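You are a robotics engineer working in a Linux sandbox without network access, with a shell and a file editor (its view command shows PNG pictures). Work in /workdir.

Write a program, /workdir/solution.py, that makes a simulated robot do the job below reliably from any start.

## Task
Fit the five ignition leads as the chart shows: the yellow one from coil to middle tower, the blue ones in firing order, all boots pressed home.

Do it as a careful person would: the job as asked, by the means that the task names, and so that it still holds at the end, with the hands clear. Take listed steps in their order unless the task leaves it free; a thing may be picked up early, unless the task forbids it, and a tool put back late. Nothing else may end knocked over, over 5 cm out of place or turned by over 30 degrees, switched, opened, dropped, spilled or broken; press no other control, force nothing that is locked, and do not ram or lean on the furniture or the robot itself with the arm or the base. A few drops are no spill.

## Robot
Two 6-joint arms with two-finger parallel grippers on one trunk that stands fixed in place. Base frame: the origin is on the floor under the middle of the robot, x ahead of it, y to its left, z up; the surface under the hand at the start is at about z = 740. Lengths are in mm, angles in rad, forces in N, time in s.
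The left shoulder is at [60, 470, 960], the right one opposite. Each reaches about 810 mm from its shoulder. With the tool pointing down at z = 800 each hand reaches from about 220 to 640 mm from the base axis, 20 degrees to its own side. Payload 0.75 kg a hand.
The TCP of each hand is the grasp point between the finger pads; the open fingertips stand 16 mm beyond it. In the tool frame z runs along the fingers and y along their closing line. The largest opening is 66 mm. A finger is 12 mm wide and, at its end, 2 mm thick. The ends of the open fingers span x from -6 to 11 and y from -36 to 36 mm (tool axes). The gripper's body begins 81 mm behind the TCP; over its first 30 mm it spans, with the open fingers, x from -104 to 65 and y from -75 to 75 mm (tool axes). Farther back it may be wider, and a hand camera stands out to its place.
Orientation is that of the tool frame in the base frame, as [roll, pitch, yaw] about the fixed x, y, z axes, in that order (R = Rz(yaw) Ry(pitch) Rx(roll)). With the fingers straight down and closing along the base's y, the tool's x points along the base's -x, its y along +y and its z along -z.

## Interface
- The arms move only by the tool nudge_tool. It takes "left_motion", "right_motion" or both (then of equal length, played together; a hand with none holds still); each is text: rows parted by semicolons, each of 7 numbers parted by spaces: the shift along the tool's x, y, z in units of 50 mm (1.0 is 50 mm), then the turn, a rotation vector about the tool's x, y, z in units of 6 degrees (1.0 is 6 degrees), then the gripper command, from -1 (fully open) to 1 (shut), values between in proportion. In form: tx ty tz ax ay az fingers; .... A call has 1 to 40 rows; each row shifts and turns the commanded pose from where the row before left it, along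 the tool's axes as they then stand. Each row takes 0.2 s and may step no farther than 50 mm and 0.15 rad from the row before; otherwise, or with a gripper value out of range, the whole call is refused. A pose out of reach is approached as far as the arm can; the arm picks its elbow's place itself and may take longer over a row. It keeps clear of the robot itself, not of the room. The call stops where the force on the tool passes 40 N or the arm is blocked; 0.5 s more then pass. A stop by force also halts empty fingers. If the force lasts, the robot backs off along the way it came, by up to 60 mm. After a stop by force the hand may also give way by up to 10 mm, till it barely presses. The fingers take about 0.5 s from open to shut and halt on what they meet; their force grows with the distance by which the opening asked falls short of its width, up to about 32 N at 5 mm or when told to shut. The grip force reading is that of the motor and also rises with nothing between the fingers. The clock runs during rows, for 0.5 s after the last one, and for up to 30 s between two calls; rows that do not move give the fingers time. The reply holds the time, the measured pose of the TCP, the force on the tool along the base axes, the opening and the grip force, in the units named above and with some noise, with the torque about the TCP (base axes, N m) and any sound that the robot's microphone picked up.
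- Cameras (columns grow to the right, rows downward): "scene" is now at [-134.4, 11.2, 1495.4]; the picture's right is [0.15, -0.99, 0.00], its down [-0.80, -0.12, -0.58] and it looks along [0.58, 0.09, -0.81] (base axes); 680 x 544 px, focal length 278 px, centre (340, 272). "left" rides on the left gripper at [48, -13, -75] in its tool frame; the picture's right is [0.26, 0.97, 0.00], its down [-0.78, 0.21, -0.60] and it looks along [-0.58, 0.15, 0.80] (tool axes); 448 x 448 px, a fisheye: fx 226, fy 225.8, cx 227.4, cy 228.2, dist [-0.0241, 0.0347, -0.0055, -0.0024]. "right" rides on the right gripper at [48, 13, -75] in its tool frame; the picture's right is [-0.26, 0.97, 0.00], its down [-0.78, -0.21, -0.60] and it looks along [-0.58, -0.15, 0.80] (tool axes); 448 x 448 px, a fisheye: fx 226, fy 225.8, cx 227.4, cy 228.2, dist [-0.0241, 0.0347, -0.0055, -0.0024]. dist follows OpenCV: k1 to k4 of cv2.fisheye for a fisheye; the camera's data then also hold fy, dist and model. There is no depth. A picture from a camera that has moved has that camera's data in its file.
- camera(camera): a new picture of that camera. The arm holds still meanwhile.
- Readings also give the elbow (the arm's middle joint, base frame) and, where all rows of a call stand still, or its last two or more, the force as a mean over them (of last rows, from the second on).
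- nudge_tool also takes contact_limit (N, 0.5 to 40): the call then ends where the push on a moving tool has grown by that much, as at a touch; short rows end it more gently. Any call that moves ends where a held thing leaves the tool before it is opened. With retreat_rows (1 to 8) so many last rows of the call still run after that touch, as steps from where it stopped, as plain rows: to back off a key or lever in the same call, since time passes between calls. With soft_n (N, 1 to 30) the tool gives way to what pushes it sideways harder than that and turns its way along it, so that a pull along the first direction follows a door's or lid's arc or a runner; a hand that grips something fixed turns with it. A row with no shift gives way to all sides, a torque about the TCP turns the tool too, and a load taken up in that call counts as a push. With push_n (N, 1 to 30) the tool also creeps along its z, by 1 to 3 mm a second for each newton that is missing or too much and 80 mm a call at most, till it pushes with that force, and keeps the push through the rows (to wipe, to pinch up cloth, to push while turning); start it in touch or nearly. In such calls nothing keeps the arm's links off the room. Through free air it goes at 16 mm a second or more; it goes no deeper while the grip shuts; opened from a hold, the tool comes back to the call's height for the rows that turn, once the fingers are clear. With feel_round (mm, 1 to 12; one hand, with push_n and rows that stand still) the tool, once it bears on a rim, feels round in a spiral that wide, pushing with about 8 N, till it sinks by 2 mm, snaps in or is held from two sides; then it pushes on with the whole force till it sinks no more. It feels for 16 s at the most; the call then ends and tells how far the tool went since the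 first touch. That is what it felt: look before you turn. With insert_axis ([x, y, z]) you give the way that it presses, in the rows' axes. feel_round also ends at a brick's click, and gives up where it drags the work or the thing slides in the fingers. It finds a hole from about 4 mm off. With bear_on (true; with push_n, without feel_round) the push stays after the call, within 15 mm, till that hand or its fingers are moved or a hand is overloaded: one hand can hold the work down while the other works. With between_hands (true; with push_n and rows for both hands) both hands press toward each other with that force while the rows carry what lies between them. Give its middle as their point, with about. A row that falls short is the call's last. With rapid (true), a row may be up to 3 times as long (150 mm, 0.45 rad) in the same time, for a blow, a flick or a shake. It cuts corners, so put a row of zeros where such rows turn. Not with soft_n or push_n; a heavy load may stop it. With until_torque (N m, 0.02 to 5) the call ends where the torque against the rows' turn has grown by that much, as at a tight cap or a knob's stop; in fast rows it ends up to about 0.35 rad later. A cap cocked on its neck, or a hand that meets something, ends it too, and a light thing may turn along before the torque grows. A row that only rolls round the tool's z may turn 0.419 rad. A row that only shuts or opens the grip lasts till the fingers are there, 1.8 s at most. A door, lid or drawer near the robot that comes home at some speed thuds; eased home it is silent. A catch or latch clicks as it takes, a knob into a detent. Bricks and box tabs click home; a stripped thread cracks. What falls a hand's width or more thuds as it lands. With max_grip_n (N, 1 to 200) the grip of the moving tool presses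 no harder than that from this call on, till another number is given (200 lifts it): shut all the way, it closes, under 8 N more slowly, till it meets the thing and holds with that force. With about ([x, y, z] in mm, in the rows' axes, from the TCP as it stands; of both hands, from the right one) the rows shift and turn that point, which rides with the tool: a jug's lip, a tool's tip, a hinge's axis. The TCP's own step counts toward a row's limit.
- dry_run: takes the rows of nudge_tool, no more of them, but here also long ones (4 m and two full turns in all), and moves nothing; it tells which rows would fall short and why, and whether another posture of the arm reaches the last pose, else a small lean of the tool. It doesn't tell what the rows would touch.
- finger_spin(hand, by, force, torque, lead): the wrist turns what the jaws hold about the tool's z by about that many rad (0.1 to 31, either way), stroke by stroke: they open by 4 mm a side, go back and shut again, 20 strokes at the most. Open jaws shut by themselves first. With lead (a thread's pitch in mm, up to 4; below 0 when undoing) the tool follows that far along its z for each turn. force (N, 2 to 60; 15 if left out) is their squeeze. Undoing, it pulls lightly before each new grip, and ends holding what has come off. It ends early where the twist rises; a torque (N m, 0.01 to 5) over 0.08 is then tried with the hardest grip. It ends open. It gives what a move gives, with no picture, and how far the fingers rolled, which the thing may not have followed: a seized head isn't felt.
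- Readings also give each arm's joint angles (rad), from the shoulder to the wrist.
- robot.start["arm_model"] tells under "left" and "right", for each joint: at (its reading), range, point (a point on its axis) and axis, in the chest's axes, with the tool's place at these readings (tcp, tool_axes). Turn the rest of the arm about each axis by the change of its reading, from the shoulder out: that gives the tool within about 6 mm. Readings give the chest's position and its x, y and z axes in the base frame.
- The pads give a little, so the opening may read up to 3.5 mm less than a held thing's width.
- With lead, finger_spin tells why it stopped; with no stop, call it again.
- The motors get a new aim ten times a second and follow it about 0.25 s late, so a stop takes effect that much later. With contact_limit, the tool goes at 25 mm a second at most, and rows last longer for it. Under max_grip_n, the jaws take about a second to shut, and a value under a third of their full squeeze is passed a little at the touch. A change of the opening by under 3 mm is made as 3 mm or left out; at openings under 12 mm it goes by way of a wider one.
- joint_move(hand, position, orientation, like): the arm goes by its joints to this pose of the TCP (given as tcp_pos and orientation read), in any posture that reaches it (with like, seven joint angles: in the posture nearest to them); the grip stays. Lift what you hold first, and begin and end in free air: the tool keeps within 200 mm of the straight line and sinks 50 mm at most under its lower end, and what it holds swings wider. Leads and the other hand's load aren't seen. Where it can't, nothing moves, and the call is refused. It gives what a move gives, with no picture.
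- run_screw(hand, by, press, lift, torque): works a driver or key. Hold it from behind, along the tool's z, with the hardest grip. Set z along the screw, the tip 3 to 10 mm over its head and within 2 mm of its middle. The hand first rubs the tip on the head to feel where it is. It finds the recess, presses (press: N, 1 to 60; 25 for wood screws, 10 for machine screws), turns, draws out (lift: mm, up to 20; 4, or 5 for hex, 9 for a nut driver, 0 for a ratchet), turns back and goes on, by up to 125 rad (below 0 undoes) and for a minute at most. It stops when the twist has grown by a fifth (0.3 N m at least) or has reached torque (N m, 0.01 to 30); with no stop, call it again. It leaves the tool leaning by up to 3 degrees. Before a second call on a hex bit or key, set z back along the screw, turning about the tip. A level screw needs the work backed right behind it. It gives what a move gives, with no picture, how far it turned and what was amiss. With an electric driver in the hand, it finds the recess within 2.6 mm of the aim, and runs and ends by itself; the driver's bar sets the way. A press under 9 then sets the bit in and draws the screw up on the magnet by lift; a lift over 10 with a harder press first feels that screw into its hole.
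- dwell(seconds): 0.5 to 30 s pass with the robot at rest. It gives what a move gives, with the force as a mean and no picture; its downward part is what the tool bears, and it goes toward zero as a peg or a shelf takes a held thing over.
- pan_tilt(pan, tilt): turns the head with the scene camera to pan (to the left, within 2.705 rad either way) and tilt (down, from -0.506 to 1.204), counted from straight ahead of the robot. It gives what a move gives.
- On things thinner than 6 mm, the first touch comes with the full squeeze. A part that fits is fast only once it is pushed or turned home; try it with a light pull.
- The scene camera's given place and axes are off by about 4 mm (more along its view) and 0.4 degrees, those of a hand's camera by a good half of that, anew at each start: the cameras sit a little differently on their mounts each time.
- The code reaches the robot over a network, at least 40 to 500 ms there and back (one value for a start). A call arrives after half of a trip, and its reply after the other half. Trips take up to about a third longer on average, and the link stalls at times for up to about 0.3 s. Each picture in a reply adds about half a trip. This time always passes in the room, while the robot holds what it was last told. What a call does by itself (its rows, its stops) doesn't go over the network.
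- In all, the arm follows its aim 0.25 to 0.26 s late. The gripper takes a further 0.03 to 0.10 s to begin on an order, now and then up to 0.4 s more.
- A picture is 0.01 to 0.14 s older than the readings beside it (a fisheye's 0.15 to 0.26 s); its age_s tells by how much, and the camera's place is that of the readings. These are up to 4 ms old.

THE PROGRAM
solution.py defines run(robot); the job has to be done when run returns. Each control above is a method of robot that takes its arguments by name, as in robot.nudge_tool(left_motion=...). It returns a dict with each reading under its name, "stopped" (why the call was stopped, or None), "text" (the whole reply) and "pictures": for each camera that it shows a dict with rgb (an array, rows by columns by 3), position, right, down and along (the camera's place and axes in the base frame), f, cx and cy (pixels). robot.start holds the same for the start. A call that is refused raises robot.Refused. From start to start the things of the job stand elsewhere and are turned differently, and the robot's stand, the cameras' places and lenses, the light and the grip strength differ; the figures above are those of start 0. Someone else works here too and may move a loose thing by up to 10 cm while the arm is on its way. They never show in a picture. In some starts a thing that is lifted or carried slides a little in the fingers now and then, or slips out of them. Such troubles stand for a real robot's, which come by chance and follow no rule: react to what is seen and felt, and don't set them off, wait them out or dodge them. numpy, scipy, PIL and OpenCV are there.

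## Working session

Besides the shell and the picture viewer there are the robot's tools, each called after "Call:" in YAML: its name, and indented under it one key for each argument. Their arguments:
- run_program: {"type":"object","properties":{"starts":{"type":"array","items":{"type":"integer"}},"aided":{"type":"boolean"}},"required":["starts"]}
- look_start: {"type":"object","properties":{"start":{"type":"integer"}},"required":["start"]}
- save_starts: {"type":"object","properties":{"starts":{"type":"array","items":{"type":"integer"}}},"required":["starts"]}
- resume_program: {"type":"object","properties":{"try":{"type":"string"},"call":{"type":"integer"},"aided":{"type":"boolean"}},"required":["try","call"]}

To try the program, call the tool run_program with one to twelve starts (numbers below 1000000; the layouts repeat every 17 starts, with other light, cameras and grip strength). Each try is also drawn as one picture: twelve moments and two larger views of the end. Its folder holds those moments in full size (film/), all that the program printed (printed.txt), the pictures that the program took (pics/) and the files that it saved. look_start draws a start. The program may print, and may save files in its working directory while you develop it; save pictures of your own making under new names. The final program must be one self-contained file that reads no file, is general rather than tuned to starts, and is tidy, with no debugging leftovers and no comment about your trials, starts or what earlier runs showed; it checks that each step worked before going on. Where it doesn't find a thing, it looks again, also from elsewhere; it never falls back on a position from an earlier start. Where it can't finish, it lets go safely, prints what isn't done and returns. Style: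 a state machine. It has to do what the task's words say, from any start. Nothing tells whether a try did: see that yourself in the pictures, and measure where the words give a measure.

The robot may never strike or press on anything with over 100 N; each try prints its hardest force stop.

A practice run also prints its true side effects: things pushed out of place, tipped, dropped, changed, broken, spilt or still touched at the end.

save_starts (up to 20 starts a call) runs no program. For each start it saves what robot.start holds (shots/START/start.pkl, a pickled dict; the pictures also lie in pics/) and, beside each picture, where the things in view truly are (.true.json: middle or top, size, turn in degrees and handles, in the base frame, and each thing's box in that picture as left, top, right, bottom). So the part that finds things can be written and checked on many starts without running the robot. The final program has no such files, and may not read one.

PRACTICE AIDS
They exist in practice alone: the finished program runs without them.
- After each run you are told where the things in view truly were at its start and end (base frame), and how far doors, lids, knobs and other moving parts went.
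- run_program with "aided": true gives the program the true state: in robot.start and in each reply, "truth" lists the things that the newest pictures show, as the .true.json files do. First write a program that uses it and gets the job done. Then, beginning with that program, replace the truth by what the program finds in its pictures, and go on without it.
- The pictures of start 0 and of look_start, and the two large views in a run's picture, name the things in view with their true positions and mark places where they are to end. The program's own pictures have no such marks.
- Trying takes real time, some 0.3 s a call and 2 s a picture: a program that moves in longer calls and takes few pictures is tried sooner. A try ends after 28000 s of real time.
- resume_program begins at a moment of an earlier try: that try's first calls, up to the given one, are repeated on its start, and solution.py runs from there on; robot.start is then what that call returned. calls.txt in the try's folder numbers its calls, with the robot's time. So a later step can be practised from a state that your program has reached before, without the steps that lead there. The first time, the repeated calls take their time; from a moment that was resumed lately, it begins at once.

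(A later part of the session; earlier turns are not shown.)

```bash
cd /workdir && cat parts/5_job.py | tail -n +481; cat parts/4_arms.py
```

```text
        self.holder = self.busy[0]
        self.park(rig.other(self.holder))
        return self.lay_down if self.holder.has_cable else self.hang

    def laid(self, arm, way, y):
        """The pose in which an arm's boot is just over the table, pointing a way, with its cable beginning at y."""
        axes = grip_axes(way, -UP, rad(25))
        root = axes @ arm.held.at(arm.held.length)
        return np.array([self.lane, y - root[1], self.engine.table + 28]), axes

    def lay_down(self):
        """Puts down what the hands hold, stretched out along the table, to begin this lead afresh."""
        rig, length, arm = self.rig, CABLES[self.lead], self.busy[0]
        plugged = self.seated.intersection(holes_of(self.lead))
        if plugged and len(self.busy) == 2:
            self.let_go(self.left)
            arm = self.right
        if len(self.busy) == 1:
            self.park(rig.other(arm))
        if plugged:
            tip = self.engine.at(min(.8 * length, 260) * heading(arm.sign * rad(130)) + 785 * UP)
            for height in (110, 0):
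                rig.move(arm, *arm.holding(tip + height * UP, arm.outward(tip), .4 * arm.sign * LEFT - UP), .5)
        elif len(self.busy) == 2:
            rig.follow({arm: arm.path(*self.laid(arm, arm.sign * LEFT, arm.sign * (length / 2 - 12)), .5)
                        for arm in self.busy})
        elif self.owner(arm.held, arm) is arm:
            self.lift(arm)
            rig.move(arm, *self.laid(arm, arm.sign * LEFT, arm.sign * (length + 10)), .4)
        else:
            place, axes = self.laid(arm, -arm.sign * LEFT, 20 * arm.sign)
            for height in (120, 0):
                rig.move(arm, place + height * UP, axes, .5)
        for arm in self.busy:
            self.let_go(arm)
        self.strikes = 0
        return self.unplug if plugged else self.choose

    def unplug(self):
        """Pulls out the one seated boot of the lead, to get hold of its loose end again."""
        rig, hole = self.rig, holes_of(self.lead)[0]
        self.holder = arm = self.right
        self.park(self.left)
        azimuth = self.approach(arm, hole)
        boot = Boot('tower', colour_of(self.lead), self.engine.mark(hole), -UP)
        boot.tip[2] -= boot.nose
        rig.move(arm, boot.waist - 60 * heading(azimuth) + 45 * UP, facing(azimuth, DIP))
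        self.take(arm, boot, azimuth)
        place, axes = arm.pose()
        for force in PUSHES:
            if rig.nudge(arm, place + 4 * UP, axes, force * UP)[2] > place[2] + 10:
                break
        else:
            rig.relax(arm)
            self.let_go(arm)
            raise Setback(f'the boot does not come out of {hole}')
        self.seated.discard(hole)
        rig.move(arm, place + 70 * UP, axes, .5)
        self.gauge(arm)
        return self.hang

    def give_up(self):
        """Lets go of everything, takes the hands away and tells what is left."""
        steps = [self.lay_down] * bool(self.busy) + [lambda arm=arm: self.rig.jaws(arm, 40) for arm in self.rig.arms]
        for step in steps + [lambda arm=arm: self.park(arm) for arm in self.rig.arms]:
            try:
                step()
            except Setback as trouble:
                print(f'give_up: {trouble}')
        print('not done:', ', '.join(self.todo) or 'the last check')
        return None


def run(robot):
    Job(robot).run()
# ---------------------------------------------------------------- arms and motion

STIFFNESS = np.array([100, 200, 250, 40, 120, 25.])     # N m per rad of each joint
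SHARED_LAG = np.array([.4, 0, .3, .5, .4, .5])          # how much one way's lag tells of the other's
DEAD = rad(.07)                                         # a joint is not moved by less
DECK = 180, 833                                         # the front edge and the top of the robot's own deck


class Setback(Exception):
    """A step did not work out."""


class Arm:
    """One arm: its calibration, its motors' friction and what it was last told."""

    def __init__(self, side, start):
        self.side = side
        self.sign = 1 if side == 'left' else -1
        self.chain = Chain(start['arm_model'][side], np.array(start['chest position']))
        self.offset = np.zeros(6)
        self.mount_error = np.zeros(6)
        self.lag = rad([[.12, 1.5, .4, .45, .2, -.1], [-.18, -.55, -.45, .2, -.1, -.25]])
        self.way = np.zeros(6, int)
        self.opening = 66.
        self.held = None        # the boot in the fingers, in the tool's frame
        self.held_width = 0.    # the opening when it was taken
        self.read(start)
        self.aim = self.q.copy()
        place, axes = self.chain.pose(self.q)
        camera = View(start['pictures'][side])
        self.mount = (camera.place - place) @ axes, axes.T @ camera.axes

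    def read(self, reply):
        axes = Rotation.from_euler('xyz', reply[self.side + '_orientation']).as_matrix()
        self.q = self.chain.joints(np.array(reply[self.side + '_tcp_pos']), axes)
        self.width = reply[self.side + '_gripper_width']

    def pose(self, q=None):
        """The true place and axes of the tool."""
        return self.chain.pose((self.q if q is None else q) + self.offset)

    def joints(self, place, axes):
        return self.chain.joints(place, axes) - self.offset

    def slack(self, place, axes):
        return self.chain.slack(self.joints(place, axes))

    def radial(self, place):
        """The azimuth from the shoulder to a place."""
        x, y, _ = place - self.chain.shoulder
        return np.arctan2(y, x)

    def outward(self, place):
        """An azimuth for the fingers at a place that keeps the wrist well bent."""
        return self.radial(place) + self.sign * rad(28)

    def holding(self, tip, azimuth, axis=-UP):
        """The tool's pose that holds its boot with the tip at a place, pointing down or along an axis."""
        side = unit(across(LEFT, self.held.axis))
        axes = grip_axes(axis, heading(azimuth), 0) @ np.array([self.held.axis, side, np.cross(self.held.axis, side)])
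        return tip - axes @ self.held.tip, axes

    def boot(self):
        """The held boot in the base frame."""
        return self.held.placed(*self.pose())

    @property
    def has_cable(self):
        """Whether the fingers hold the cable behind the boot instead of the boot."""
        return self.held_width < 10

    def holds_well(self):
        """Whether the grip is still as it has to be for pressing the boot home."""
        return (abs(self.width - self.held_width) < 2.5
                and (self.has_cable or -7 < self.held.waist[0] < 14 and rad(17) < np.arcsin(self.held.axis[2]) < rad(50)))

    def hull(self, place, axes):
        """Points on the outside of the gripper, short of its fingertips."""
        points = np.r_[grid([-8, 8], [-27, 27], [-35]), grid([-18, 18], [-36, 36], [-65]),
                       grid([-25, 25], [-75, -38, 0, 38, 75], [-81, -111]),
                       grid([53, 77], -13 * self.sign + np.array([-12, 12]), [-68, -92]),
                       grid([-104], [-23, 23], [-90]), grid([-112], [-23, 23], [-118]), grid([-65], [-23, 23], [-100]),
                       grid([-30, 30], [-30, 30], [-160, -215])]
        return place + points @ axes.T

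    def room(self, place, axes, engine):
        """How far the gripper is from the engine and from the robot's deck."""
        hull = self.hull(place, axes)
        return min(engine.clearance(hull).min(), (hull[:, ::2] - DECK).max(1).min() - 15)

    def camera_pose(self, q):
        place, axes = self.pose(q)
        return (place + axes @ (self.mount[0] + self.mount_error[:3]),
                axes @ turn(self.mount_error[3:]) @ self.mount[1])

    def posture_of(self, view):
        """The joints that a fresh picture's own camera data stand for."""
        axes = view.axes @ self.mount[1].T
        return self.chain.joints(view.place - axes @ self.mount[0], axes)

    def path(self, place, axes, speed=1., start=None):
        """Postures, one a row, that take the tool straight to a pose, easing in and out."""
        start = self.q if start is None else start
        end = self.joints(place, axes)
        if self.chain.slack(end) < 0:
            raise Setback(f'a pose is out of the {self.side} arm\'s reach')
        origin, postures = self.pose(start)[0], []
        for t in np.linspace(0, 1, 25):
            q = start + (end - start) * t
            for _ in range(4):
                point = self.pose(q)[0]
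                levers = self.chain.levers(q + self.offset, point)[:, :3]
                miss = origin + (place - origin) * t - point
                q[:3] += np.linalg.solve(levers.T @ levers + 400 * np.eye(3), levers.T @ miss)
            postures.append(q)
        steps = [max(norm(place - origin) / 24 / 28, np.abs(b - a).max() / .1,
                     norm(turn_vector(self.pose(a)[1].T @ self.pose(b)[1])) / .095)
                 for a, b in zip(postures, postures[1:])]
        length = np.r_[0, np.cumsum(np.array(steps) / speed + 1e-9)]
        rows = int(length[-1] + min(3, length[-1])) + 1
        pace = np.minimum(np.minimum(np.arange(rows), np.arange(rows)[::-1]) + 1, 4)
        marks = np.cumsum(pace) / pace.sum() * length[-1]
        return list(np.array([np.interp(marks, length, joint) for joint in np.transpose(postures)]).T)

    def lead(self, path):
        """Motor aims for a path: each joint is led by the lag that friction gives it that way."""
        held, aim, aims = self.q, self.aim, []
        self.driven = np.zeros(6, bool)
        for q in path:
            moves = np.abs(q - held) > DEAD
            self.way = np.where(moves, q > held, self.way)
            self.driven |= moves
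            held = np.where(moves, q, held)
            aim = np.where(moves, q - self.lag[self.way, range(6)], aim)
            aims.append(aim)
        return aims

    def learn_lag(self):
        """Draws the lags toward what the last free move showed."""
        used = self.way, range(6)
        surprise = np.clip(self.q - self.aim - self.lag[used], -rad(1), rad(1)) * self.driven
        self.lag[used] += .55 * surprise
        self.lag[1 - self.way, range(6)] += SHARED_LAG * surprise
        self.lag = np.clip(self.lag, -rad(2), rad(3.2))

    def fill(self, aims):
        """The aims with rows put in between wherever a step would be too long."""
        filled = [self.aim]
        for aim in aims:
            last = filled[-1]
            (p, a), (r, b) = self.chain.pose(last), self.chain.pose(aim)
            parts = int(max(norm(r - p) / 46, norm(turn_vector(a.T @ b)) / .14)) + 1
            filled += [last + (aim - last) * (k + 1) / parts for k in range(parts)]
        return filled[1:]

    def rows(self, aims):
        """The text of the rows that lead through the aims."""
        rows = []
        for last, aim in zip([self.aim, *aims], aims):
            (p, a), (r, b) = self.chain.pose(last), self.chain.pose(aim)
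            row = [*(r - p) @ a / 50, *turn_vector(a.T @ b) / rad(6), 1 - self.opening / 33]
            rows.append(' '.join(f'{value:.5f}' for value in row))
        return '; '.join(rows)


class Rig:
    """The robot with both arms, their cameras and their calibration against the engine."""

    def __init__(self, robot):
        self.robot = robot
        self.left, self.right = self.arms = Arm('left', robot.start), Arm('right', robot.start)
        self.engine = None
        self.sightings = []
        self.clicked = False

    def other(self, arm):
        return self.right if arm is self.left else self.left

    def call(self, control, **arguments):
        """Works one of the robot's controls and takes in the readings and sounds of its reply."""
        try:
            reply = getattr(self.robot, control)(**arguments)
        except self.robot.Refused as refusal:
            raise Setback(str(refusal)) from None
        for arm in self.arms:
            if arm.side + '_tcp_pos' in reply:
                arm.read(reply)
        self.clicked |= any(line.startswith('heard') and ('snap' in line or 'click' in line)
                            for line in reply['text'].splitlines())
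        return reply

    def send(self, aims, rest=0):
        """Plays motor aims, a list for each arm that moves, and then rests for some rows."""
        aims = {arm: arm.fill(path) or [arm.aim] for arm, path in aims.items()}
        count = max(map(len, aims.values())) + rest
        for first in range(0, count, 40):
            chunk = {arm: [path[min(k, len(path) - 1)] for k in range(first, min(first + 40, count))]
                     for arm, path in aims.items()}
            reply = self.call('nudge_tool', **{arm.side + '_motion': arm.rows(chunk[arm]) for arm in chunk})
            stop = reply['stopped'] or 'approached as far' in reply['text'] and 'an arm fell short'
            for arm in chunk:
                arm.aim = arm.q.copy() if stop else chunk[arm][-1]
            if stop:
                raise Setback(stop)

    def follow(self, paths, rest=0):
        """Takes the arms along paths through free air, in step with each other."""
        beats = np.linspace(0, 1, max(map(len, paths.values())) + 1)[1:]
        self.send({arm: arm.lead(np.transpose([np.interp(beats, np.linspace(0, 1, len(path) + 1), joint)
                                               for joint in np.transpose([arm.q, *path])]))
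                   for arm, path in paths.items()}, rest)
        for arm in paths:
            arm.learn_lag()

    def move(self, arm, place, axes, speed=1., rest=0):
        self.follow({arm: arm.path(place, axes, speed)}, rest)

    def settle(self, arm, place, axes, within=.8):
        """Moves to a pose and makes up for friction till the tool is within so many mm of it."""
        for _ in range(6):
            self.move(arm, place, axes, .6, rest=1)
            if norm(arm.pose()[0] - place) < within:
                return

    def nudge(self, arm, place, axes, force=(0, 0, 0)):
        """A short move that may meet something, bearing on it with a force; gives the TCP's place."""
        q = arm.joints(place, axes)
        bend = arm.chain.levers(q + arm.offset, place).T @ force / 1000 / STIFFNESS
        aim = arm.lead([q + bend])[0]
        self.send({arm: [(arm.aim + aim) / 2, aim]}, rest=1)
        return arm.pose()[0]

    def relax(self, arm):
        """Takes the push off an arm."""
        aim = arm.q - arm.lag.mean(0)
        self.send({arm: [(arm.aim + aim) / 2, aim]}, rest=1)

    def jaws(self, arm, opening):
        arm.opening = opening
        self.send({arm: []}, rest=3)

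    def scene(self):
        return View(self.call('camera', camera='scene')['pictures']['scene'])

    def look(self, arm):
        """A picture from a hand's camera, with the camera's true place and axes."""
        view = View(self.call('camera', camera=arm.side)['pictures'][arm.side])
        view.posture = arm.posture_of(view)
        view.place, view.axes = arm.camera_pose(view.posture)
        return view

    def calibrate(self, arm, view, widely=False):
        """Adds the marks in a view to the calibration and corrects the view; gives the rays to them."""
        for reach in ((None, 6, 3) if widely else (4,)):
            rays = self.engine.sight(view, reach) if reach else self.engine.sight_widely(view)
            if len(rays) < (3 if widely else 1):
                return {}
            self.adjust(self.sightings + [(arm, view.posture, rays)])
            view.place, view.axes = arm.camera_pose(view.posture)
        self.sightings.append((arm, view.posture, rays))
        return rays

    def adjust(self, sightings):
        """Fits the engine's place and the arms' joint offsets and camera mounts to the sightings."""
        spread = np.r_[30, 30, 1.5, rad(3), np.tile(np.r_[rad([1, .5, .5, 3, 3, 3]), [2] * 3, rad([.3] * 3)], 2)]
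        centre = np.r_[self.engine.state[:2], 0, self.engine.state[3], np.zeros(24)]
        data = [(arm, posture, np.array([MARKS[name][1] for name in rays]), np.array(list(rays.values())),
                 np.array([[200 if MARKS[name][0] == 'bolt' else 450] for name in rays]))
                for arm, posture, rays in sightings]

        def misses(scaled):
            values = centre + scaled * spread
            self.engine.state = values[:4]
            for arm, own in zip(self.arms, values[4:].reshape(2, 12)):
                arm.offset, arm.mount_error = own[:6], own[6:]
            out = [scaled]
            for arm, posture, marks, rays, weight in data:
                place, axes = arm.camera_pose(posture)
                miss = (unit(self.engine.at(marks) - place) @ axes - rays) * weight
                out.append((miss / (1 + (miss ** 2).sum(1, keepdims=True) / 4) ** .25).ravel())
            return np.concatenate(out)

        now = np.r_[self.engine.state, np.concatenate([np.r_[arm.offset, arm.mount_error] for arm in self.arms])]
        misses(least_squares(misses, (now - centre) / spread, max_nfev=12, ftol=1e-4).x)
```

```bash
cd /workdir && cat parts/3_boots.py; cat parts/2_engine.py
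```

```text
# ---------------------------------------------------------------- boots and leads

# For each kind of boot: the radius and length of its nose, of its body, and its whole length.
SHAPES = {'plug': (6.15, 28., 9.5, 28., 66.), 'tower': (3.85, 14., 8., 28., 52.)}
CABLES = {'lead 1': 500, 'lead 2': 420, 'lead 3': 420, 'lead 4': 330, 'coil lead': 240}
CABLE_WIDTH = 6.5


def colour_of(lead):
    return 'yellow' if lead == 'coil lead' else 'blue'


def tints(view):
    """How dark, how blue and how yellow each pixel is, from 0 to 1."""
    if not hasattr(view, 'tints'):
        r, g, b = np.moveaxis(cv2.GaussianBlur(view.rgb, (0, 0), .5), -1, 0)
        bright = np.maximum(r, b)
        view.tints = {'dark': ramp(bright, 100, 50),
                      'blue': ramp((b - r) / (b + r + 20), .14, .36) * ramp(b, 40, 70),
                      'yellow': ramp((g - b) / (g + b + 20), .22, .38) * ramp(r, 35, 65)}
    return view.tints


class Boot:
    """A boot of a kind on a cable of a colour, with the place of its tip and the way that points."""

    def __init__(self, kind, colour, tip, axis, likeness=0.):
        self.kind, self.colour, self.likeness = kind, colour, likeness
        self.tip, self.axis = np.array(tip, float), unit(axis)
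        self.nose_radius, self.nose, self.radius, self.body, self.length = SHAPES[kind]

    def at(self, depth):
        """The point on the axis so far behind the tip."""
        return self.tip - np.multiply.outer(depth, self.axis)

    @property
    def waist(self):
        """Where the fingers take it."""
        return self.at(self.nose + self.body / 2 + 1)

    def placed(self, place, axes):
        """The boot in the base frame, if its pose is given in the frame of a tool."""
        return Boot(self.kind, self.colour, place + axes @ self.tip, axes @ self.axis, self.likeness)

    def relative_to(self, place, axes):
        return self.placed(-place @ axes, axes.T)

    def probes(self):
        """Where a picture should show what, as (tint, weight, rows of depth and side offset); the body first."""
        body = self.nose + self.body * np.array([.15, .4, .65, .9])
        nose = self.nose * np.array([.2, .45, .7])
        cable = self.length + np.array([4, 10, 16])
        beside = np.r_[grid(body, [-self.radius - 4, self.radius + 4]),
                       grid(nose[:2], [-self.nose_radius - 4, self.nose_radius + 4])]
        brass = self.kind == 'tower'
        return (('dark', .35, grid(body, self.radius * np.array([-.65, 0, .65]))),
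                ('dark', .1, grid([self.length - 6], [0])),
                ('yellow' if brass else 'dark', .25, grid(nose, self.nose_radius * np.array([-.35, .35]))),
                ('dark', -.35, beside),
                ('dark', -.2, grid([-5, 3 if brass else -8], [0])),
                (self.colour, .5, grid(cable, [0])),
                (self.colour, -.2, grid(cable, [-9, 9])))

    def likenesses(self, view, tips, axis):
        """How well such a boot matches the picture with its tip at each of the places; 1 at best."""
        side = unit(np.cross(axis, tips - view.place))[:, None]
        score, rubber = -.2, None
        for tint, weight, rows in self.probes():
            pixels = view.pixels(tips[:, None] - rows[:, :1] * axis + rows[:, 1:] * side)
            value = read_pixels(tints(view)[tint], pixels)
            if rubber is None:
                rubber = read_pixels(view.level, pixels).mean(1, keepdims=True)
            elif tint == 'dark' and weight < 0:     # a dark ground does no harm if the boot is darker still
                value *= ramp(read_pixels(view.level, pixels) - rubber, .65, .2)
            score = score + weight * value.mean(1)
        return score

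    def search(self, views, shifts, axes):
        """The best match among the given shifts of the waist and ways of pointing."""
        best = None
        for axis in axes:
            tips = self.waist + shifts + norm(self.tip - self.waist) * axis
            score = np.mean([self.likenesses(view, tips, axis) for view in views], axis=0)
            if best is None or score.max() > best.likeness:
                best = Boot(self.kind, self.colour, tips[score.argmax()], axis, score.max())
        return best

    def outline(self, eye):
        """Points on the outline as seen from eye, its outward normals, and which of them are rubber."""
        gap = across(self.tip - eye, self.axis)
        away, side = unit(gap), unit(np.cross(self.axis, gap))
        slant = (self.at(self.nose) - eye) @ self.axis / norm(gap)
        near = -1 if slant > 0 else 1
        brass = self.kind == 'tower'
        bare = self.nose - 1.5 - max(slant, 0) * self.radius
        flanks = [(s, self.nose_radius, not brass) for s in np.linspace(4, max(bare, 5), 5)]
        flanks += [(s, self.radius, True) for s in self.nose + np.linspace(2, self.body - 2, 12)]
        flanks += [(self.length - s, 4 + .13 * s, True) for s in (1.5, 3, 4.5)]
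        rims = [(self.nose, self.radius, True, near * np.array([.35, .5, .62]), 1),
                (self.length, 4., True, -np.array([.85, 1]), -1)]
        rims.append((.5, self.nose_radius - (1.7 if brass else .7), not brass, near * np.array([.6, .8, .95]), 1))
        marks = []
        for sign in (-1, 1):
            for s, radius, rubber in flanks:
                lean = radius / norm(gap)
                out = sign * np.sqrt(1 - lean ** 2) * side - lean * away
                marks.append((self.at(s) + radius * out, out, rubber))
            for s, radius, rubber, cosines, way in rims:
                for c in cosines:
                    out = c * away + sign * np.sqrt(1 - c * c) * side
                    point = self.at(s) + radius * out
                    normal = unit(np.cross(np.cross(self.axis, out), point - eye))
                    marks.append((point, normal * np.sign(normal @ self.axis) * way, rubber))
        return [np.array(column) for column in zip(*marks)]

    def edges(self, view, reach):
        """The outline with, for each point, how far out the picture's edge lies (mm) and its weight."""
        points, normals, rubber = self.outline(view.place)
        pitch = norm(points - view.place, axis=1) / view.focal[0]
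        steps = np.arange(-reach - 2.5, reach + 2.6, .25)
        probes = points[:, None] + (pitch[:, None] * normals)[:, None] * steps[:, None]
        rgb = view.sample(view.rgb, probes)
        inside = np.where(rubber[:, None], view.sample(tints(view)['dark'], probes), 1)
        rise = norm(rgb[:, 14:-6] - rgb[:, 6:-14], axis=2) * inside[:, :-20]
        steps = steps[10:-10]
        peak = (rise * np.exp(-.5 * (steps / reach) ** 2)).argmax(1)
        close = np.abs(steps - steps[peak, None]) < 1.1
        strength = (rise * close).max(1)
        share = np.maximum(rise - .75 * strength[:, None], 0) * close + 1e-9
        shift = share @ steps / share.sum(1)
        weight = ramp(strength, 15, 60) * view.sees(points) * (np.abs(shift) < reach - .4) * np.where(rubber, 1, .6)
        if view.gripping:
            weight *= np.abs(points[:, 0] - 2) > 8.5
        return points, normals, shift * pitch, weight / pitch

    def agreement(self, view):
        """The share of the outline that lies on edges in the picture; its ends count most."""
        points, normals, shift, weight = self.edges(view, 2)
        worth = 1 + 2 * np.abs(normals @ self.axis)
        hit = np.minimum(weight * norm(points - view.place, axis=1) / view.focal[0] / .6, 1) * np.exp(-(shift / .6) ** 2)
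        return hit @ worth / worth.sum()

    def fit(self, views, pins=(), loose=10., steady=1.):
        """Draws the pose onto the edges in the views; it is taken to be within loose (mm) and steady (rad).

        Each pin is (depth, normal, level, tolerance): that point of the axis lies about in that plane.
        """
        boot = Boot(self.kind, self.colour, self.tip, self.axis)
        pins = [*pins, *((depth, normal, self.at(depth) @ normal, loose)
                         for depth in (0, self.length) for normal in np.eye(3))]
        for reach in (5, 5, 4, 3, 2.5, 2, 2):
            rows, misses = [], []
            for view in views:
                points, normals, shift, weight = boot.edges(view, reach)
                weight = weight / .5 / np.sqrt(1 + (shift * weight / (.3 * reach)) ** 2)
                rows.append(np.c_[normals, np.cross(points - boot.tip, normals)] * weight[:, None])
                misses.append(shift * weight)
            for depth, normal, level, tolerance in pins:
                rows.append(np.r_[normal, np.cross(-depth * boot.axis, normal)][None] / tolerance)
                misses.append([(level - boot.at(depth) @ normal) / tolerance])
            rows.append(np.eye(6)[3:] / steady)
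            misses.append(np.cross(boot.axis, self.axis) / steady)
            step = np.linalg.lstsq(np.concatenate(rows), np.concatenate(misses), rcond=None)[0]
            boot.tip, boot.axis = boot.tip + step[:3], turn(step[3:]) @ boot.axis
        boot.likeness = np.mean([boot.likenesses(view, boot.tip[None], boot.axis) for view in views])
        return boot


def find_held(boot, view):
    """Measures a boot between the fingers, where it may have slid or swivelled; all in the tool's frame."""
    fits = [(boot.agreement(view) + .06, boot)]
    for slide, swivel in grid([0, -4, 4, -8, 8], [0, -.2, .2]):
        axis = about_y(swivel) @ boot.axis
        guess = Boot(boot.kind, boot.colour, boot.waist + slide * boot.axis + norm(boot.tip - boot.waist) * axis, axis)
        guess = guess.fit([view], [(s, LEFT, 0, 1.5) for s in (boot.nose, boot.length)], loose=2)
        fits.append((guess.agreement(view) - .04 * bool(slide or swivel), guess))
    agreement, boot = max(fits, key=lambda fit: fit[0])
    return Boot(boot.kind, boot.colour, boot.tip, boot.axis, agreement)


def find_lying(boot, views, table, reach):
    """Looks for a boot on the table within reach of where it is thought to lie."""
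    steps = np.arange(-reach, reach + 1, 1.5)
    way = np.arctan2(boot.axis[1], boot.axis[0])
    found = boot.search(views, grid(steps, steps, [table + boot.radius - boot.waist[2]]),
                        [heading(way + rad(a)) for a in range(-24, 25, 6)])
    return found.fit(views, [(s, UP, table + boot.radius + .3, 1.) for s in (boot.nose, boot.nose + boot.body)])


class TableMap:
    """The boots and cables that a picture of the scene shows on the table."""

    PITCH = 2.5

    def __init__(self, view, engine):
        self.view = view
        before = engine.at(grid(np.arange(-250, -80, 10), np.arange(-250, 450, 10), [TABLE]))
        r, g, b = np.moveaxis(view.rgb / np.median(view.sample(view.rgb, before), axis=0), -1, 0)
        view.tints = {'dark': ramp(np.maximum(r, b), .68, .3), 'blue': ramp(b - r, .12, .55),
                      'yellow': ramp(g - b, .1, .4)}
        xs, ys = np.arange(190, engine.state[0] + 80, self.PITCH), np.arange(-640, 640, self.PITCH)
        self.cells = grid(xs, ys, [engine.table + 6]).reshape(len(xs), len(ys), 3)
        x, y, _ = np.moveaxis((self.cells - engine.state[:3]) @ engine.axes, -1, 0)
        bare = (x < BLOCKS[0, 0, 0]) | (y > BLOCKS[0, 1, 1] + 5) | (y < BLOCKS[0, 0, 1] - np.maximum(x, 0) - 15)
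        self.maps = {name: view.sample(image, self.cells) * bare for name, image in view.tints.items()}
        self.boots = self.find_boots()

    def find_boots(self):
        """What each dark blot may be, the likeliest first."""
        dark = cv2.GaussianBlur(self.maps['dark'], (0, 0), 2.5)
        peaks = (dark == cv2.dilate(dark, np.ones((7, 7)))) & (dark > cv2.blur(dark, (21, 21)) + .25)
        steps = np.arange(-10, 11, 2.)
        boots = []
        for place in self.cells[peaks]:
            readings = []
            for kind, colour in (('plug', 'blue'), ('tower', 'blue'), ('tower', 'yellow')):
                boot = Boot(kind, colour, place, AHEAD)
                boot = boot.search([self.view], place + 3 * UP - boot.waist + grid(steps, steps, [0]),
                                   [heading(a) for a in rad(np.arange(0, 360, 7.5))])
                boot.likeness += .12 * (kind == 'tower')      # from afar the brass hardly shows
                readings.append(boot)
            best = max(boot.likeness for boot in readings)
            boots += [boot for boot in readings if boot.likeness > max(.62, best - .06)]
        return sorted(boots, key=lambda boot: -boot.likeness)

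    def cables(self, colour, starts, ends):
        """For each start and end boot, the length of the cable between them and how unlikely it is."""
        seen = np.maximum(self.maps[colour], .6 * self.maps['dark'])
        bare = (1 - cv2.dilate(seen, np.ones((2, 2)))).ravel() ** 2
        index = np.arange(seen.size).reshape(seen.shape)
        links = [(index[1:-1, 1:-1].ravel(), np.roll(index, step, (0, 1))[1:-1, 1:-1].ravel(), norm(step))
                 for step in ((0, 1), (1, 0), (1, 1), (1, -1))]
        a, b = (np.concatenate([link[k] for link in links]) for k in (0, 1))
        cost = np.concatenate([size * (1 + 6 * (bare[i] + bare[j])) for i, j, size in links])
        graph = coo_matrix((cost, (a, b)), (seen.size, seen.size))
        cells = self.cells.reshape(-1, 3)

        def root(boot):
            return norm(cells - boot.at(boot.length + 8), axis=1).argmin()

        lengths, doubts = np.zeros((2, len(starts), len(ends)))
        for i, start in enumerate(starts):
            before = dijkstra(graph, directed=False, indices=root(start), return_predecessors=True)[1]
            for j, end in enumerate(ends):
                route = [root(end)]
                while before[route[-1]] >= 0:
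                    route.append(before[route[-1]])
                line = cells[np.array(route)[np.linspace(0, len(route) - 1, len(route) // 10 + 2).astype(int)]]
                ways = np.r_[[-end.axis], unit(np.diff(line, axis=0)), [start.axis]]
                lengths[i, j] = norm(np.diff(line, axis=0), axis=1).sum() + 16
                doubts[i, j] = bare[route].sum() / 4 + (norm(np.diff(ways, axis=0), axis=1) ** 2).sum() * 2
        return lengths, doubts

    def ends_of(self, lead, loose):
        """The boots that may belong to a lead, as (chance, boot), when the loose leads are known."""
        if lead == 'coil lead':
            return [(1., boot) for boot in self.boots if boot.colour == 'yellow']
        due = [CABLES[name] for name in loose if name != 'coil lead']
        plugs, towers = ([boot for boot in self.boots if (boot.kind, boot.colour) == (kind, 'blue')][:len(due) + 1]
                         for kind in ('plug', 'tower'))
        lengths, doubts = self.cables('blue', plugs, towers)
        size = len(due) + 1
        misfit = np.full((len(due), size, size), 14.)
        misfit[:, :len(plugs), :len(towers)] = np.minimum(
            3 * np.log1p(((lengths - np.array(due)[:, None, None]) / 15) ** 2) + doubts, 16)
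        picks = np.array(list(itertools.permutations(range(size), len(due))))
        total = sum(misfit[k][np.ix_(picks[:, k], picks[:, k])] for k in range(len(due)))
        chance = np.exp(total.min() - total)
        chance /= chance.sum()
        owned = picks[:, np.equal(due, CABLES[lead])]
        return [(chance.sum(1 - side) @ (owned == k).any(1), boot)
                for side, boots in enumerate((plugs, towers)) for k, boot in enumerate(boots)]


def crowding(view, boot):
    """How much of other boots and cables lies where the fingers have to come down: 0 to 1."""
    side = np.cross(UP, boot.axis)
    spots = grid(np.arange(-7, 8, 2.), (boot.radius + np.array([4., 7, 10])))
    points = boot.waist - 4 * UP + spots[:, :1] * boot.axis + np.multiply.outer([-1, 1], spots[:, 1:] * side)
    return np.max([view.sample(image, points) for image in tints(view).values()], axis=0).mean(1).max()
# ---------------------------------------------------------------- the engine
# Its own frame has the origin on the floor under the middle tower, and the axes of the base.

TABLE = 740.
BLACK, PALE, GREY = (20, 19, 20), (150, 140, 142), (105, 103, 105)
RED, BROWN = (160, 40, 40), (115, 52, 42)
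RINGS = {'well': ((6.3, BLACK), (7.6, PALE), (11, RED)),
         'tower': ((4.2, BLACK), (5.3, PALE), (8, BROWN)),
         'port': ((11, BLACK), (14, GREY)),
         'bolt': ((3.8, (125, 110, 110)), (6.5, RED))}
FIRING_ORDER = (1, 3, 4, 2)
MARKS = {'middle tower': ('tower', (0, 0, 836)), 'coil': ('tower', (5, -111.7, 848))}
for step, number in enumerate(FIRING_ORDER):
    MARKS[f'tower {number}'] = 'tower', 34.9 * heading(rad(45 - 90 * step)) + 836 * UP
    MARKS[f'plug {number}'] = 'well', (0, 434.6 - 80 * number, 818.1)
    MARKS[f'port {number}'] = 'port', (-55.7, 434.6 - 80 * number, 764.2)
for number, along in enumerate((374.6, 294.6, 234.6, 174.6, 94.6)):
    MARKS[f'bolt {number}'] = 'bolt', (-47.6, along, 788.3)
# Boxes round the plate, the head, its cover, the cap and the coil, with room for fitted boots.
BLOCKS = np.array([[(-67, -160, 700), (67, 424, 748)], [(-56, 68, 700), (56, 402, 789)],
                   [(-43, 78, 700), (43, 391, 819)], [(-12, 100, 700), (12, 370, 890)],
                   [(-47, -47, 700), (47, 47, 817)], [(-34, -34, 700), (34, 34, 890)],
                   [(-18, -135, 700), (28, -89, 832)], [(-4, -121, 700), (14, -103, 900)]], float)


def ring_template(kind):
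    """A zero-mean picture of a round mark, its mask and its pitch in mm per pixel."""
    outer, ground = RINGS[kind][-1]
    pitch = outer / 18
    radius = np.hypot(*np.mgrid[-18:19, -18:19]) * pitch
    template = np.ones(radius.shape + (3,)) * ground
    for edge, colour in RINGS[kind][-2::-1]:
        template += ramp(edge - radius, -1.25 * pitch, 1.25 * pitch)[..., None] * (colour - template)
    mask = radius <= outer
    template = (template - template[mask].mean(0)) * mask[..., None]
    return (template / norm(template)).astype(np.float32), mask.astype(np.float32), pitch


class Engine:
    """Where the engine stands, and how its round marks are found in pictures."""

    def __init__(self, x, y, yaw):
        self.state = np.array([x, y, 0., yaw])

    @property
    def axes(self):
        return about_z(self.state[3])

    @property
    def table(self):
        return TABLE + self.state[2]

    def at(self, local):
        return self.state[:3] + np.asarray(local, float) @ self.axes.T

    def mark(self, name):
        return self.at(MARKS[name][1])

    def clearance(self, points):
        """The distance of each point from the engine, negative inside it."""
        local = ((points - self.state[:3]) @ self.axes)[..., None, :]
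        gaps = np.maximum(BLOCKS[:, 0] - local, local - BLOCKS[:, 1])
        return (norm(np.maximum(gaps, 0), axis=-1) + np.minimum(gaps.max(-1), 0)).min(-1)

    @classmethod
    def find(cls, view):
        """Finds the red cover in a picture of the scene; None if it is not there."""
        r, g, b = np.moveaxis(view.rgb + 8, -1, 0)
        red = ramp(r / np.maximum(g, b), 1.6, 2.3) * ramp(r, 60, 90)
        dark = cv2.GaussianBlur(ramp(view.rgb.max(2), 130, 20), (0, 0), .8)
        run = np.linspace(88, 381, 12)
        cues = [(red, 1, grid([-30, -15, 12], run, [815])),
                (red, -1, np.r_[grid([46], run, [815]), grid([-58], run, [762]), grid([-25, 0, 25], [66, 403], [815])]),
                (dark, 1, np.array([place for kind, place in MARKS.values() if kind in ('well', 'port')]))]

        def match(places, yaws):
            score = np.array([sum(weight * view.sample(image, places[:, None] + points @ about_z(yaw).T).mean(1)
                                  for image, weight, points in cues) for yaw in yaws])
            k, i = np.unravel_index(score.argmax(), score.shape)
            return score[k, i], places[i], yaws[k]

        _, place, yaw = match(grid(np.arange(380, 720, 6.), np.arange(-400, 150, 6.), [0]), rad(np.arange(-12, 13, 3)))
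        near = np.arange(-12, 12.1, 1)
        score, place, yaw = match(place + grid(near, near, [0]), yaw + rad(near / 4))
        return cls(place[0], place[1], yaw) if score > .9 else None

    def plane(self, name):
        """Two axes in the face of a mark."""
        return self.axes.T[1:] if MARKS[name][0] == 'port' else self.axes.T[:2]

    def shows(self, view, name):
        """Whether a mark faces the camera and is large enough to be measured."""
        kind, ray = MARKS[name][0], self.mark(name) - view.place
        outward = -self.axes[:, 0] if kind == 'port' else UP
        return (view.sees(self.mark(name)) and -unit(ray) @ outward > .22
                and RINGS[kind][0][0] / norm(ray) * view.focal[0] > 2.5)

    def spots(self, view, name, reach):
        """Places within reach of a mark that look like it, as (likeness, place), best first."""
        template, mask, pitch = ring_template(MARKS[name][0])
        half = int(reach / pitch) + 2
        steps = np.arange(-half - 18, half + 19) * pitch
        u, v = self.plane(name)
        patch = view.sample(view.rgb, self.mark(name) + steps[:, None, None] * u + steps[None, :, None] * v)
        patch -= patch.mean((0, 1))

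        def slide(image, kernel):
            return cv2.matchTemplate(np.ascontiguousarray(image), kernel, cv2.TM_CCORR)

        spread = slide((patch ** 2).sum(2), mask) - sum(slide(patch[..., c], mask) ** 2 for c in range(3)) / mask.sum()
        likeness = slide(patch, template) / np.sqrt(np.maximum(spread, 0) + 25 * mask.sum())
        peaks = (likeness == cv2.dilate(likeness, np.ones((9, 9)))) & (likeness > .6)
        found = []
        for i, j in np.argwhere(peaks[1:-1, 1:-1]) + 1:
            shift = [(a - c) / (2 * (a - 2 * b + c) - 1e-9) for a, b, c in (likeness[i - 1:i + 2, j], likeness[i, j - 1:j + 2])]
            found.append((likeness[i, j], self.mark(name) + pitch * ((i - half + shift[0]) * u + (j - half + shift[1]) * v)))
        return sorted(found, key=lambda spot: -spot[0])[:4]

    def sight(self, view, reach):
        """The rays, in the camera's axes, to the marks that show close to where they are expected."""
        rays = {}
        for name in MARKS:
            if self.shows(view, name):
                for _, place in self.spots(view, name, reach)[:1]:
                    rays[name] = unit(place - view.place) @ view.axes
        return rays

    def sight_widely(self, view):
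        """As sight, for a camera that may be several degrees off: takes the rays that agree on a turn."""
        spots = [(name, likeness, place) for name in MARKS if self.shows(view, name)
                 for likeness, place in self.spots(view, name, 15 + .16 * norm(self.mark(name) - view.place))]
        due = unit([self.mark(name) - view.place for name, _, _ in spots])
        seen = unit([place - view.place for _, _, place in spots])
        worth = np.array([likeness - .4 for _, likeness, _ in spots])
        best = np.zeros(len(spots))
        for pair in map(list, itertools.combinations(range(len(spots)), 2)):
            u, _, v = np.linalg.svd(due[pair].T @ seen[pair] + .02 * np.eye(3))
            if np.trace(u @ v) > 1 + 2 * np.cos(.2):
                votes = worth * np.exp(-(norm(due - seen @ (u @ v).T, axis=1) / .035) ** 2)
                best = max(best, votes, key=np.sum)
        return {spots[i][0]: seen[i] @ view.axes for i in np.argsort(best) if best[i] > .1}
```

```bash
cd /workdir && cat parts/1_base.py; cat dev/hooks.py dev/trace.py dev/lib.py dev/b2.py; cat tr.sh
```

```text
"""Fits the five ignition leads: coil to middle tower, and the plug leads in firing order.

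The arms are first calibrated against the holes and bolts of the engine.  Each lead is then
lifted by one boot till it hangs free, the other hand takes the hanging end, and the boots are
steered into their holes by the hand cameras and pressed till they click.
Lengths are in mm, angles in rad, and all places in the base frame unless said otherwise.
"""
import copy
import functools
import itertools

import cv2
import numpy as np
from scipy.optimize import least_squares
from scipy.sparse import coo_matrix
from scipy.sparse.csgraph import dijkstra
from scipy.spatial.transform import Rotation

rad = np.radians
norm = np.linalg.norm
AHEAD, LEFT, UP = np.eye(3)


# ---------------------------------------------------------------- geometry

def unit(v):
    v = np.asarray(v, float)
    return v / np.maximum(norm(v, axis=-1, keepdims=True), 1e-12)


def turn(vector):
    return Rotation.from_rotvec(vector).as_matrix()


def turn_vector(matrix):
    return Rotation.from_matrix(matrix).as_rotvec()


def about_y(a):
    return np.array([[np.cos(a), 0, np.sin(a)], [0, 1, 0], [-np.sin(a), 0, np.cos(a)]])


def about_z(a):
    return np.array([[np.cos(a), -np.sin(a), 0], [np.sin(a), np.cos(a), 0], [0, 0, 1]])


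def heading(azimuth):
    return np.array([np.cos(azimuth), np.sin(azimuth), 0])


def across(v, axis):
    """The part of v that is square to the unit vector axis."""
    return v - axis * np.sum(v * axis, axis=-1, keepdims=True)


def grip_axes(tip, side, tilt):
    """Tool axes for a boot that points along tip.

    The fingers come in along side, leaning toward the tip by tilt; the tip is on the camera's side.
    """
    side = unit(across(side, tip))
    x = np.cos(tilt) * tip - np.sin(tilt) * side
    z = np.sin(tilt) * tip + np.cos(tilt) * side
    return np.array([x, np.cross(z, x), z]).T


def facing(azimuth, dip):
    """Tool axes with the fingers toward azimuth, dip below level, and the camera underneath."""
    return grip_axes(-UP, heading(azimuth), dip)


def grid(*axes):
    return np.stack(np.meshgrid(*axes, indexing='ij'), -1).reshape(-1, len(axes))


class Chain:
    """Closed-form kinematics of a waist, shoulder, elbow and three-axis wrist."""

    def __init__(self, model, chest):
        points = np.array(model['point'])
        upper, reach = points[3] - points[1], points[5] - points[1]
        self.shoulder = points[1] + chest
        self.sense = np.sign(model['axis'][0][2])
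        self.upper, self.fore = norm(upper), norm(points[5] - points[3])
        self.hand = norm(model['tcp'] - points[5])
        self.bend = np.arccos(upper[2] / self.upper) * np.sign(upper[:2] @ reach[:2]) - model['at'][1]
        self.low, self.high = np.delete(model['range'], 2, axis=0).T

    def links(self, q):
        waist = about_z(self.sense * q[0])
        fore = waist @ about_y(q[1] + q[2])
        rolled = fore @ about_z(self.sense * q[3])
        elbow = self.shoulder + self.upper * (waist @ about_y(q[1] + self.bend))[:, 2]
        wrist = elbow + self.fore * fore[:, 2]
        return waist, fore, rolled, elbow, wrist, rolled @ about_y(q[4]) @ about_z(self.sense * q[5])

    def pose(self, q):
        *_, wrist, axes = self.links(q)
        return wrist + self.hand * axes[:, 2], axes

    def levers(self, q, point):
        """How far a point that rides with the tool moves per radian of each joint (3 x 6)."""
        waist, fore, rolled, elbow, wrist, axes = self.links(q)
        spins = [self.sense * UP, waist[:, 1], waist[:, 1],
                 self.sense * fore[:, 2], rolled[:, 1], self.sense * axes[:, 2]]
        pivots = np.array([self.shoulder, self.shoulder, elbow, wrist, wrist, wrist])
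        return np.cross(spins, point - pivots).T

    def joints(self, place, axes):
        """The posture with the elbow up and the wrist bent forward; stretched if out of reach."""
        w = place - self.hand * axes[:, 2] - self.shoulder
        elbow = np.arccos(np.clip((w @ w - self.upper ** 2 - self.fore ** 2) / (2 * self.upper * self.fore), -1, 1))
        lift = (np.arctan2(np.hypot(w[0], w[1]), w[2])
                - np.arctan2(self.fore * np.sin(elbow), self.upper + self.fore * np.cos(elbow)))
        waist = np.arctan2(w[1], w[0])
        m = (about_z(waist) @ about_y(lift + elbow)).T @ axes
        return np.array([self.sense * waist, lift - self.bend, elbow + self.bend,
                         self.sense * np.arctan2(m[1, 2], m[0, 2]), np.arccos(np.clip(m[2, 2], -1, 1)),
                         self.sense * np.arctan2(m[2, 1], -m[2, 0])])

    def slack(self, q):
        """How far a posture is from the joint limits and from a straight elbow or wrist."""
        return min((q - self.low).min(), (self.high - q).min(), q[2] - self.bend - .2, q[4] - .2)


class View:
    """A picture with the place and axes of its camera."""

    gripping = False    # whether these are in the frame of a tool whose fingers hold a boot

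    def __init__(self, picture):
        self.rgb = np.asarray(picture['rgb'], np.float32)
        self.place = np.array(picture['position'], float)
        u, _, v = np.linalg.svd(np.array([picture['right'], picture['down'], picture['along']]).T)
        self.axes = u @ v
        self.focal = np.array([picture['f'], picture.get('fy', picture['f'])])
        self.centre = np.array([picture['cx'], picture['cy']]) - .5
        self.fisheye = picture['dist'] if picture.get('model') == 'fisheye' else None

    def level(self):
        """The logarithm of each pixel's brightness."""
        return np.log(cv2.GaussianBlur(self.rgb.max(2), (0, 0), .7) + 6)

    def from_tool(self, place, axes):
        """This view in the frame of the tool that holds a boot before it."""
        view = copy.copy(self)
        view.place, view.axes, view.gripping = (self.place - place) @ axes, axes.T @ self.axes, True
        return view

    def pixels(self, points):
        p = (points - self.place) @ self.axes
        if self.fisheye is None:
            scale = 1 / np.maximum(p[..., 2], 1e-6)
        else:
            radius = np.hypot(p[..., 0], p[..., 1]) + 1e-9
            angle = np.minimum(np.arctan2(radius, p[..., 2]), 1.5)
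            scale = angle * np.polyval([*self.fisheye[::-1], 1], angle * angle) / radius
        return self.centre + self.focal * p[..., :2] * scale[..., None]

    def sample(self, image, points):
        """The values of an image of this view at an array of points with two or more dimensions."""
        return read_pixels(image, self.pixels(points))

    def sees(self, points, margin=1.02):
        """Whether points lie within the lens's field."""
        pixel = self.pixels(points)
        inside = ((pixel > 3) & (pixel < np.array(self.rgb.shape[1::-1]) - 4)).all(-1)
        return inside & (unit(points - self.place) @ self.axes[:, 2] > np.cos(margin))


def read_pixels(image, pixels):
    flat = pixels.reshape(-1, 2).astype(np.float32)
    rows = np.resize(flat, (len(flat) // 1024 + 1, 1024, 2))
    values = cv2.remap(image, rows, None, cv2.INTER_LINEAR)
    return values.reshape(-1, *image.shape[2:])[:len(flat)].reshape(pixels.shape[:-1] + image.shape[2:])


def ramp(value, low, high):
    return np.clip((value - low) / (high - low), 0, 1).astype(np.float32)



# ======== development only
import pickle, time
np.set_printoptions(precision=2, suppress=True, linewidth=220)
LOG = []
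class Spy:
    def __init__(s, robot): s.r = robot; s.start = robot.start; s.Refused = robot.Refused; s.n = 0; s.truth = robot.start.get('truth'); s.t = 0
    def __getattr__(s, name):
        f = getattr(s.r, name)
        def call(**kw):
            r = f(**kw); s.n += 1; s.last = r if 't' in r else getattr(s, 'last', None); s.t = r.get('t', s.t)
            if name == 'camera': s.truth = r.get('truth')
            extra = [l for l in r['text'].split('\n') if not l.startswith(('left_', 'right_', 'chest', 'head', 't:', 'stops so')) and 'joints allow' not in l]
            if extra and name != 'camera': print('      [%d]' % s.n, extra)
            return r
        return call
    def boots(s):
        t = s.truth; t = t['things'] if isinstance(t, dict) else (t or [])
        return [b for b in t if 'boot' in b['name']]
def keep(tag, view, **kw):
    d = dict(view.__dict__); d['rgb'] = view.rgb.astype(np.uint8)
    LOG.append(dict(tag=tag, view={k: v for k, v in d.items() if k in ('rgb', 'place', 'axes', 'focal', 'centre', 'fisheye', 'posture')}, **kw))
def save(): pickle.dump(LOG, open('log.pkl', 'wb'))

def truth_near(robot,p):
    B=robot.boots()
    if not B: return None
    b=min(B,key=lambda b:norm(np.array(b['centre'])-p)); return b['centre'],b['yaw'],b['tilt']
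OUT=[]
def say(*a): OUT.append(' '.join(str(x) for x in a))
def wrap(cls,name,after=None,before=None):
    f=getattr(cls,name) if cls else globals()[name]
    def g(*a,**k):
        if before: before(*a,**k)
        r=f(*a,**k)
        if after: after(r,*a,**k)
        return r
    g.__name__=name
    if cls: setattr(cls,name,g)
    else: globals()[name]=g
def bk(b): return dict(tip=b.tip.copy(),axis=b.axis.copy(),kind=b.kind,colour=b.colour,likeness=b.likeness)
def pitch(b): return round(float(np.degrees(np.arctan2(b.axis[2],b.axis[0]))),1)
for n in ('survey choose pick hang catch turn_over carry seat_first pass_on seat_second recover unplug lay_down inspect give_up').split():
    if hasattr(Job,n): wrap(Job,n,before=lambda s,n=n: say('==',n,s.todo[:1],'call',s.rig.robot.n,'t',s.rig.robot.t))
wrap(Job,'choose',lambda r,s: r and r.__name__=='pick' and say('   chose',s.holder.side,s.target.kind,s.target.waist,round(np.degrees(s.pick_tilt(s.holder,s.target))),'bend',round(np.degrees(s.holder.joints(*s.pick_pose(s.target,s.pick_tilt(s.holder,s.target)))[2]-s.holder.chain.bend))))
wrap(Job,'table_map',lambda r,s: keep('scene',r.view,boots=[bk(b) for b in r.boots],n=s.rig.robot.n))
wrap(None,'find_lying',lambda r,b,v,*a: (say('   lying',r.waist,round(r.likeness,2),'crowd',round(float(crowding(v[0],r)),2)),keep('lying',v[0],**bk(r))))
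wrap(Job,'grip',lambda r,s,a,*x: say('   grip',a.side,a.width,a.held.waist,pitch(a.held)))
wrap(Rig,'look',lambda r,s,a: setattr(s,'lastview',r))
wrap(Job,'watch',lambda r,s,a,b,*x: (say('   watch',r[0].waist-b.waist,round(r[0].likeness,2)),keep('watch',r[1],**bk(r[0]))))
wrap(Job,'find_hanging',lambda r,s,a,b,*x: r and (say('   hung',r.waist-b.waist,r.axis,round(r.likeness,2),truth_near(s.rig.robot,r.waist)),keep('hung',s.rig.lastview,**bk(r))))
wrap(None,'find_held',lambda r,b,v: (say('   gauge',r.tip,pitch(r),round(r.likeness,2)),keep('held',v,**bk(r))))
wrap(Job,'gauge',lambda r,s,a: setattr(r,'gauged',1))
def _nudge(r,s,a,p,ax,force=(0,0,0)):
    now=getattr(JOB[0],'now',None); at=about_z(-now[1])@(a.boot().tip-s.engine.mark(now[0])) if now and a.held else ''
    say('      nudge miss',r-p,'F',-force[2],s.robot.last[a.side+'_contact_force'],at,'click' if s.clicked else '')
JOB=[]; FR=[]
def _send(r,s,aims,rest=0):
    for a in aims: FR.append((a.side,a.q.copy(),s.robot.last[a.side+'_contact_force']))
wrap(Rig,'follow',_send)
wrap(Job,'push',before=lambda s,a,az,f: len(f)>5 and say('   again',len(f)))
wrap(Job,'feel_in',lambda r,s,a,*x: say('   feel_in',r,'nudges',s.rig.robot.n-s.n0),before=lambda s,*x: setattr(s,'n0',s.rig.robot.n))
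wrap(Job,'recover',before=lambda s: (setattr(s,'now',None),say('   bends',[round(np.degrees(a.q[2]-a.chain.bend)) for a in s.rig.arms],[(a.pose()[0],a.width) for a in s.rig.arms]),keep('scene',s.rig.scene(),boots=[],after='trouble')))
wrap(Rig,'nudge',_nudge)
def _seat0(s,a,h): az=s.approach(a,h); s.now=h,az; say('   seat',h,round(np.degrees(az))); s.rig.clicked=False
wrap(Job,'seat',before=_seat0)
def _letgo(s,a):
    if getattr(s,'now',None) and s.now[0] in s.seated:
        h,az=s.now; s.now=None; d=a.boot().tip-s.engine.mark(h); say('   SEATED',h,a.side,'tip-hole along/side/z',about_z(-az)@d,'axis',about_z(-az)@a.boot().axis)
wrap(Job,'let_go',before=_letgo)
_print=print
def print(*a): say(*a); (_print(str(' '.join(map(str,a)))[:90]) if not (str(a[0]).startswith('      [') or 'is fitted' in str(a[0])) else None)
def run(robot):
    robot=Spy(robot)
    try:
        job=Job(robot); JOB.append(job); job.run()
    except Exception:
        import traceback; print(traceback.format_exc())
    keep('scene',job.rig.scene(),boots=[],n=robot.n)
    LOG.append(dict(tag='fr',fr=FR)); save(); open('trace.txt','w').write('\n'.join(OUT))

wrap(Engine,'spots',lambda r,s,v,n,reach: getattr(v,'gauged',0) and say('   spot',n,[(round(float(l),2),p-s.mark(n)) for l,p in r[:1]]))
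for n in ('hang','carry','seat_first','pass_on','seat_second'): wrap(Job,n,lambda r,s,n=n: keep('scene',s.rig.scene(),boots=[],after=n))
PATIENCE=8
import sys; sys.path.insert(0,'/workdir')
import glob,pickle,time
exec(''.join(open(f).read() for f in sorted(glob.glob('/workdir/parts/*.py'))))
np.set_printoptions(precision=2,suppress=True,linewidth=220)
def asview(d):
    v=View.__new__(View); v.__dict__.update(d); v.rgb=d['rgb'].astype(np.float32); return v
def log(run):
    L=pickle.load(open(glob.glob(f'/workdir/runs/{run}*/log.pkl')[0],'rb'))
    for e in L:
        if 'view' in e: e['view']=asview(e['view'])
    return L
class Canvas:
    def __init__(s,v,k=2,at=None,half=(224,224),gain=1):
        s.v=v; s.k=k; c=np.array(v.rgb.shape[1::-1])/2 if at is None else v.pixels(np.array(at,float)); s.o=(c-half).astype(int)
        M=np.array([[k,0,-k*s.o[0]+(k-1)/2],[0,k,-k*s.o[1]+(k-1)/2]],float)
        s.im=cv2.warpAffine((255*(v.rgb/255)**(1/gain)).astype(np.uint8),M,(int(2*half[0]*k),int(2*half[1]*k)),flags=cv2.INTER_CUBIC)
    def px(s,P): return ((s.v.pixels(np.array(P,float))-s.o+.5)*s.k).astype(int)
    def dot(s,P,col=(0,255,0),r=2):
        for u in s.px(P).reshape(-1,2): cv2.circle(s.im,tuple(map(int,u)),r,col,-1)
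    def line(s,a,b,col=(0,255,0)): cv2.polylines(s.im,[s.px(np.linspace(a,b,8))],False,col)
    def text(s,t): cv2.putText(s.im,t,(3,14),0,.45,(0,0,0),3); cv2.putText(s.im,t,(3,14),0,.45,(255,255,0),1)
def sheet(ims,cols,name='a'):
    ims=[getattr(i,'im',i) for i in ims]; H=max(i.shape[0] for i in ims); W=max(i.shape[1] for i in ims)
    ims=[cv2.copyMakeBorder(i,0,H-i.shape[0],0,W-i.shape[1],0) for i in ims]
    while len(ims)%cols: ims.append(ims[0]*0)
    cv2.imwrite(f'/workdir/view/{name}.png',np.vstack([np.hstack(ims[i:i+cols]) for i in range(0,len(ims),cols)])[...,::-1])
def data(s): return log(f'013_start{s}/'[:-1] if s<9 else f'014_start{s}')
def engine_of(st):
    E=Engine(0,0,0); E.state=np.array(st); return E
from lib import *
def scene_of(s):
    e=[e for e in data(s) if e['tag']=='scene'][0]; v=e['view']; E=engine_of(e['E'])
    R=about_z(E.state[3]-e['seen'][3]); c=np.array([0,150,0.])
    v.place=E.at(c)+R@(v.place-engine_of(e['seen']).at(c)); v.axes=R@v.axes
    return e,v,E
if __name__=='__main__':
  for s in range(17):
    e,v,E=scene_of(s); t=time.time(); M=TableMap(v,E); T=[b for b in e['truth'] if 'boot' in b['name']]; C=np.array([b['centre'] for b in T])
    def who(b):
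        d=norm(C-b.at(b.length/2),axis=1); k=d.argmin(); return '%s%d%s'%('PT'[k%2],k//2+1,'' if b.kind in T[k]['name'] and (b.colour=='yellow')==(k>7) else '!!'),d[k]
    print(s,len(T),len(M.boots),' '.join('%s:%.2f/%.0f/c%.1f'%(who(b)[0],b.likeness,who(b)[1],crowding(v,b)) for b in sorted(M.boots,key=who)))
    print('     ',[(l,['%s %.2f'%(who(b)[0],c) for c,b in M.ends_of(l,list(CABLES)) if c>.03]) for l in ('lead 1','lead 4')],'%.1fs'%(time.time()-t))
#!/bin/bash
# tr.sh RUN [lines before]: context of each setback
for d in runs/$1*; do echo "## $d feel: $(grep feel_in $d/trace.txt | awk '{printf "%s%s ", substr($2,1,1), $4}')"; 
grep -v "nudge miss\|^      \[[0-9]*\] \['heard: snap\|   spot\|   bends" $d/trace.txt | grep -B${2:-3} '^[a-z_]*: ' | cut -c1-${3:-125}; done
```

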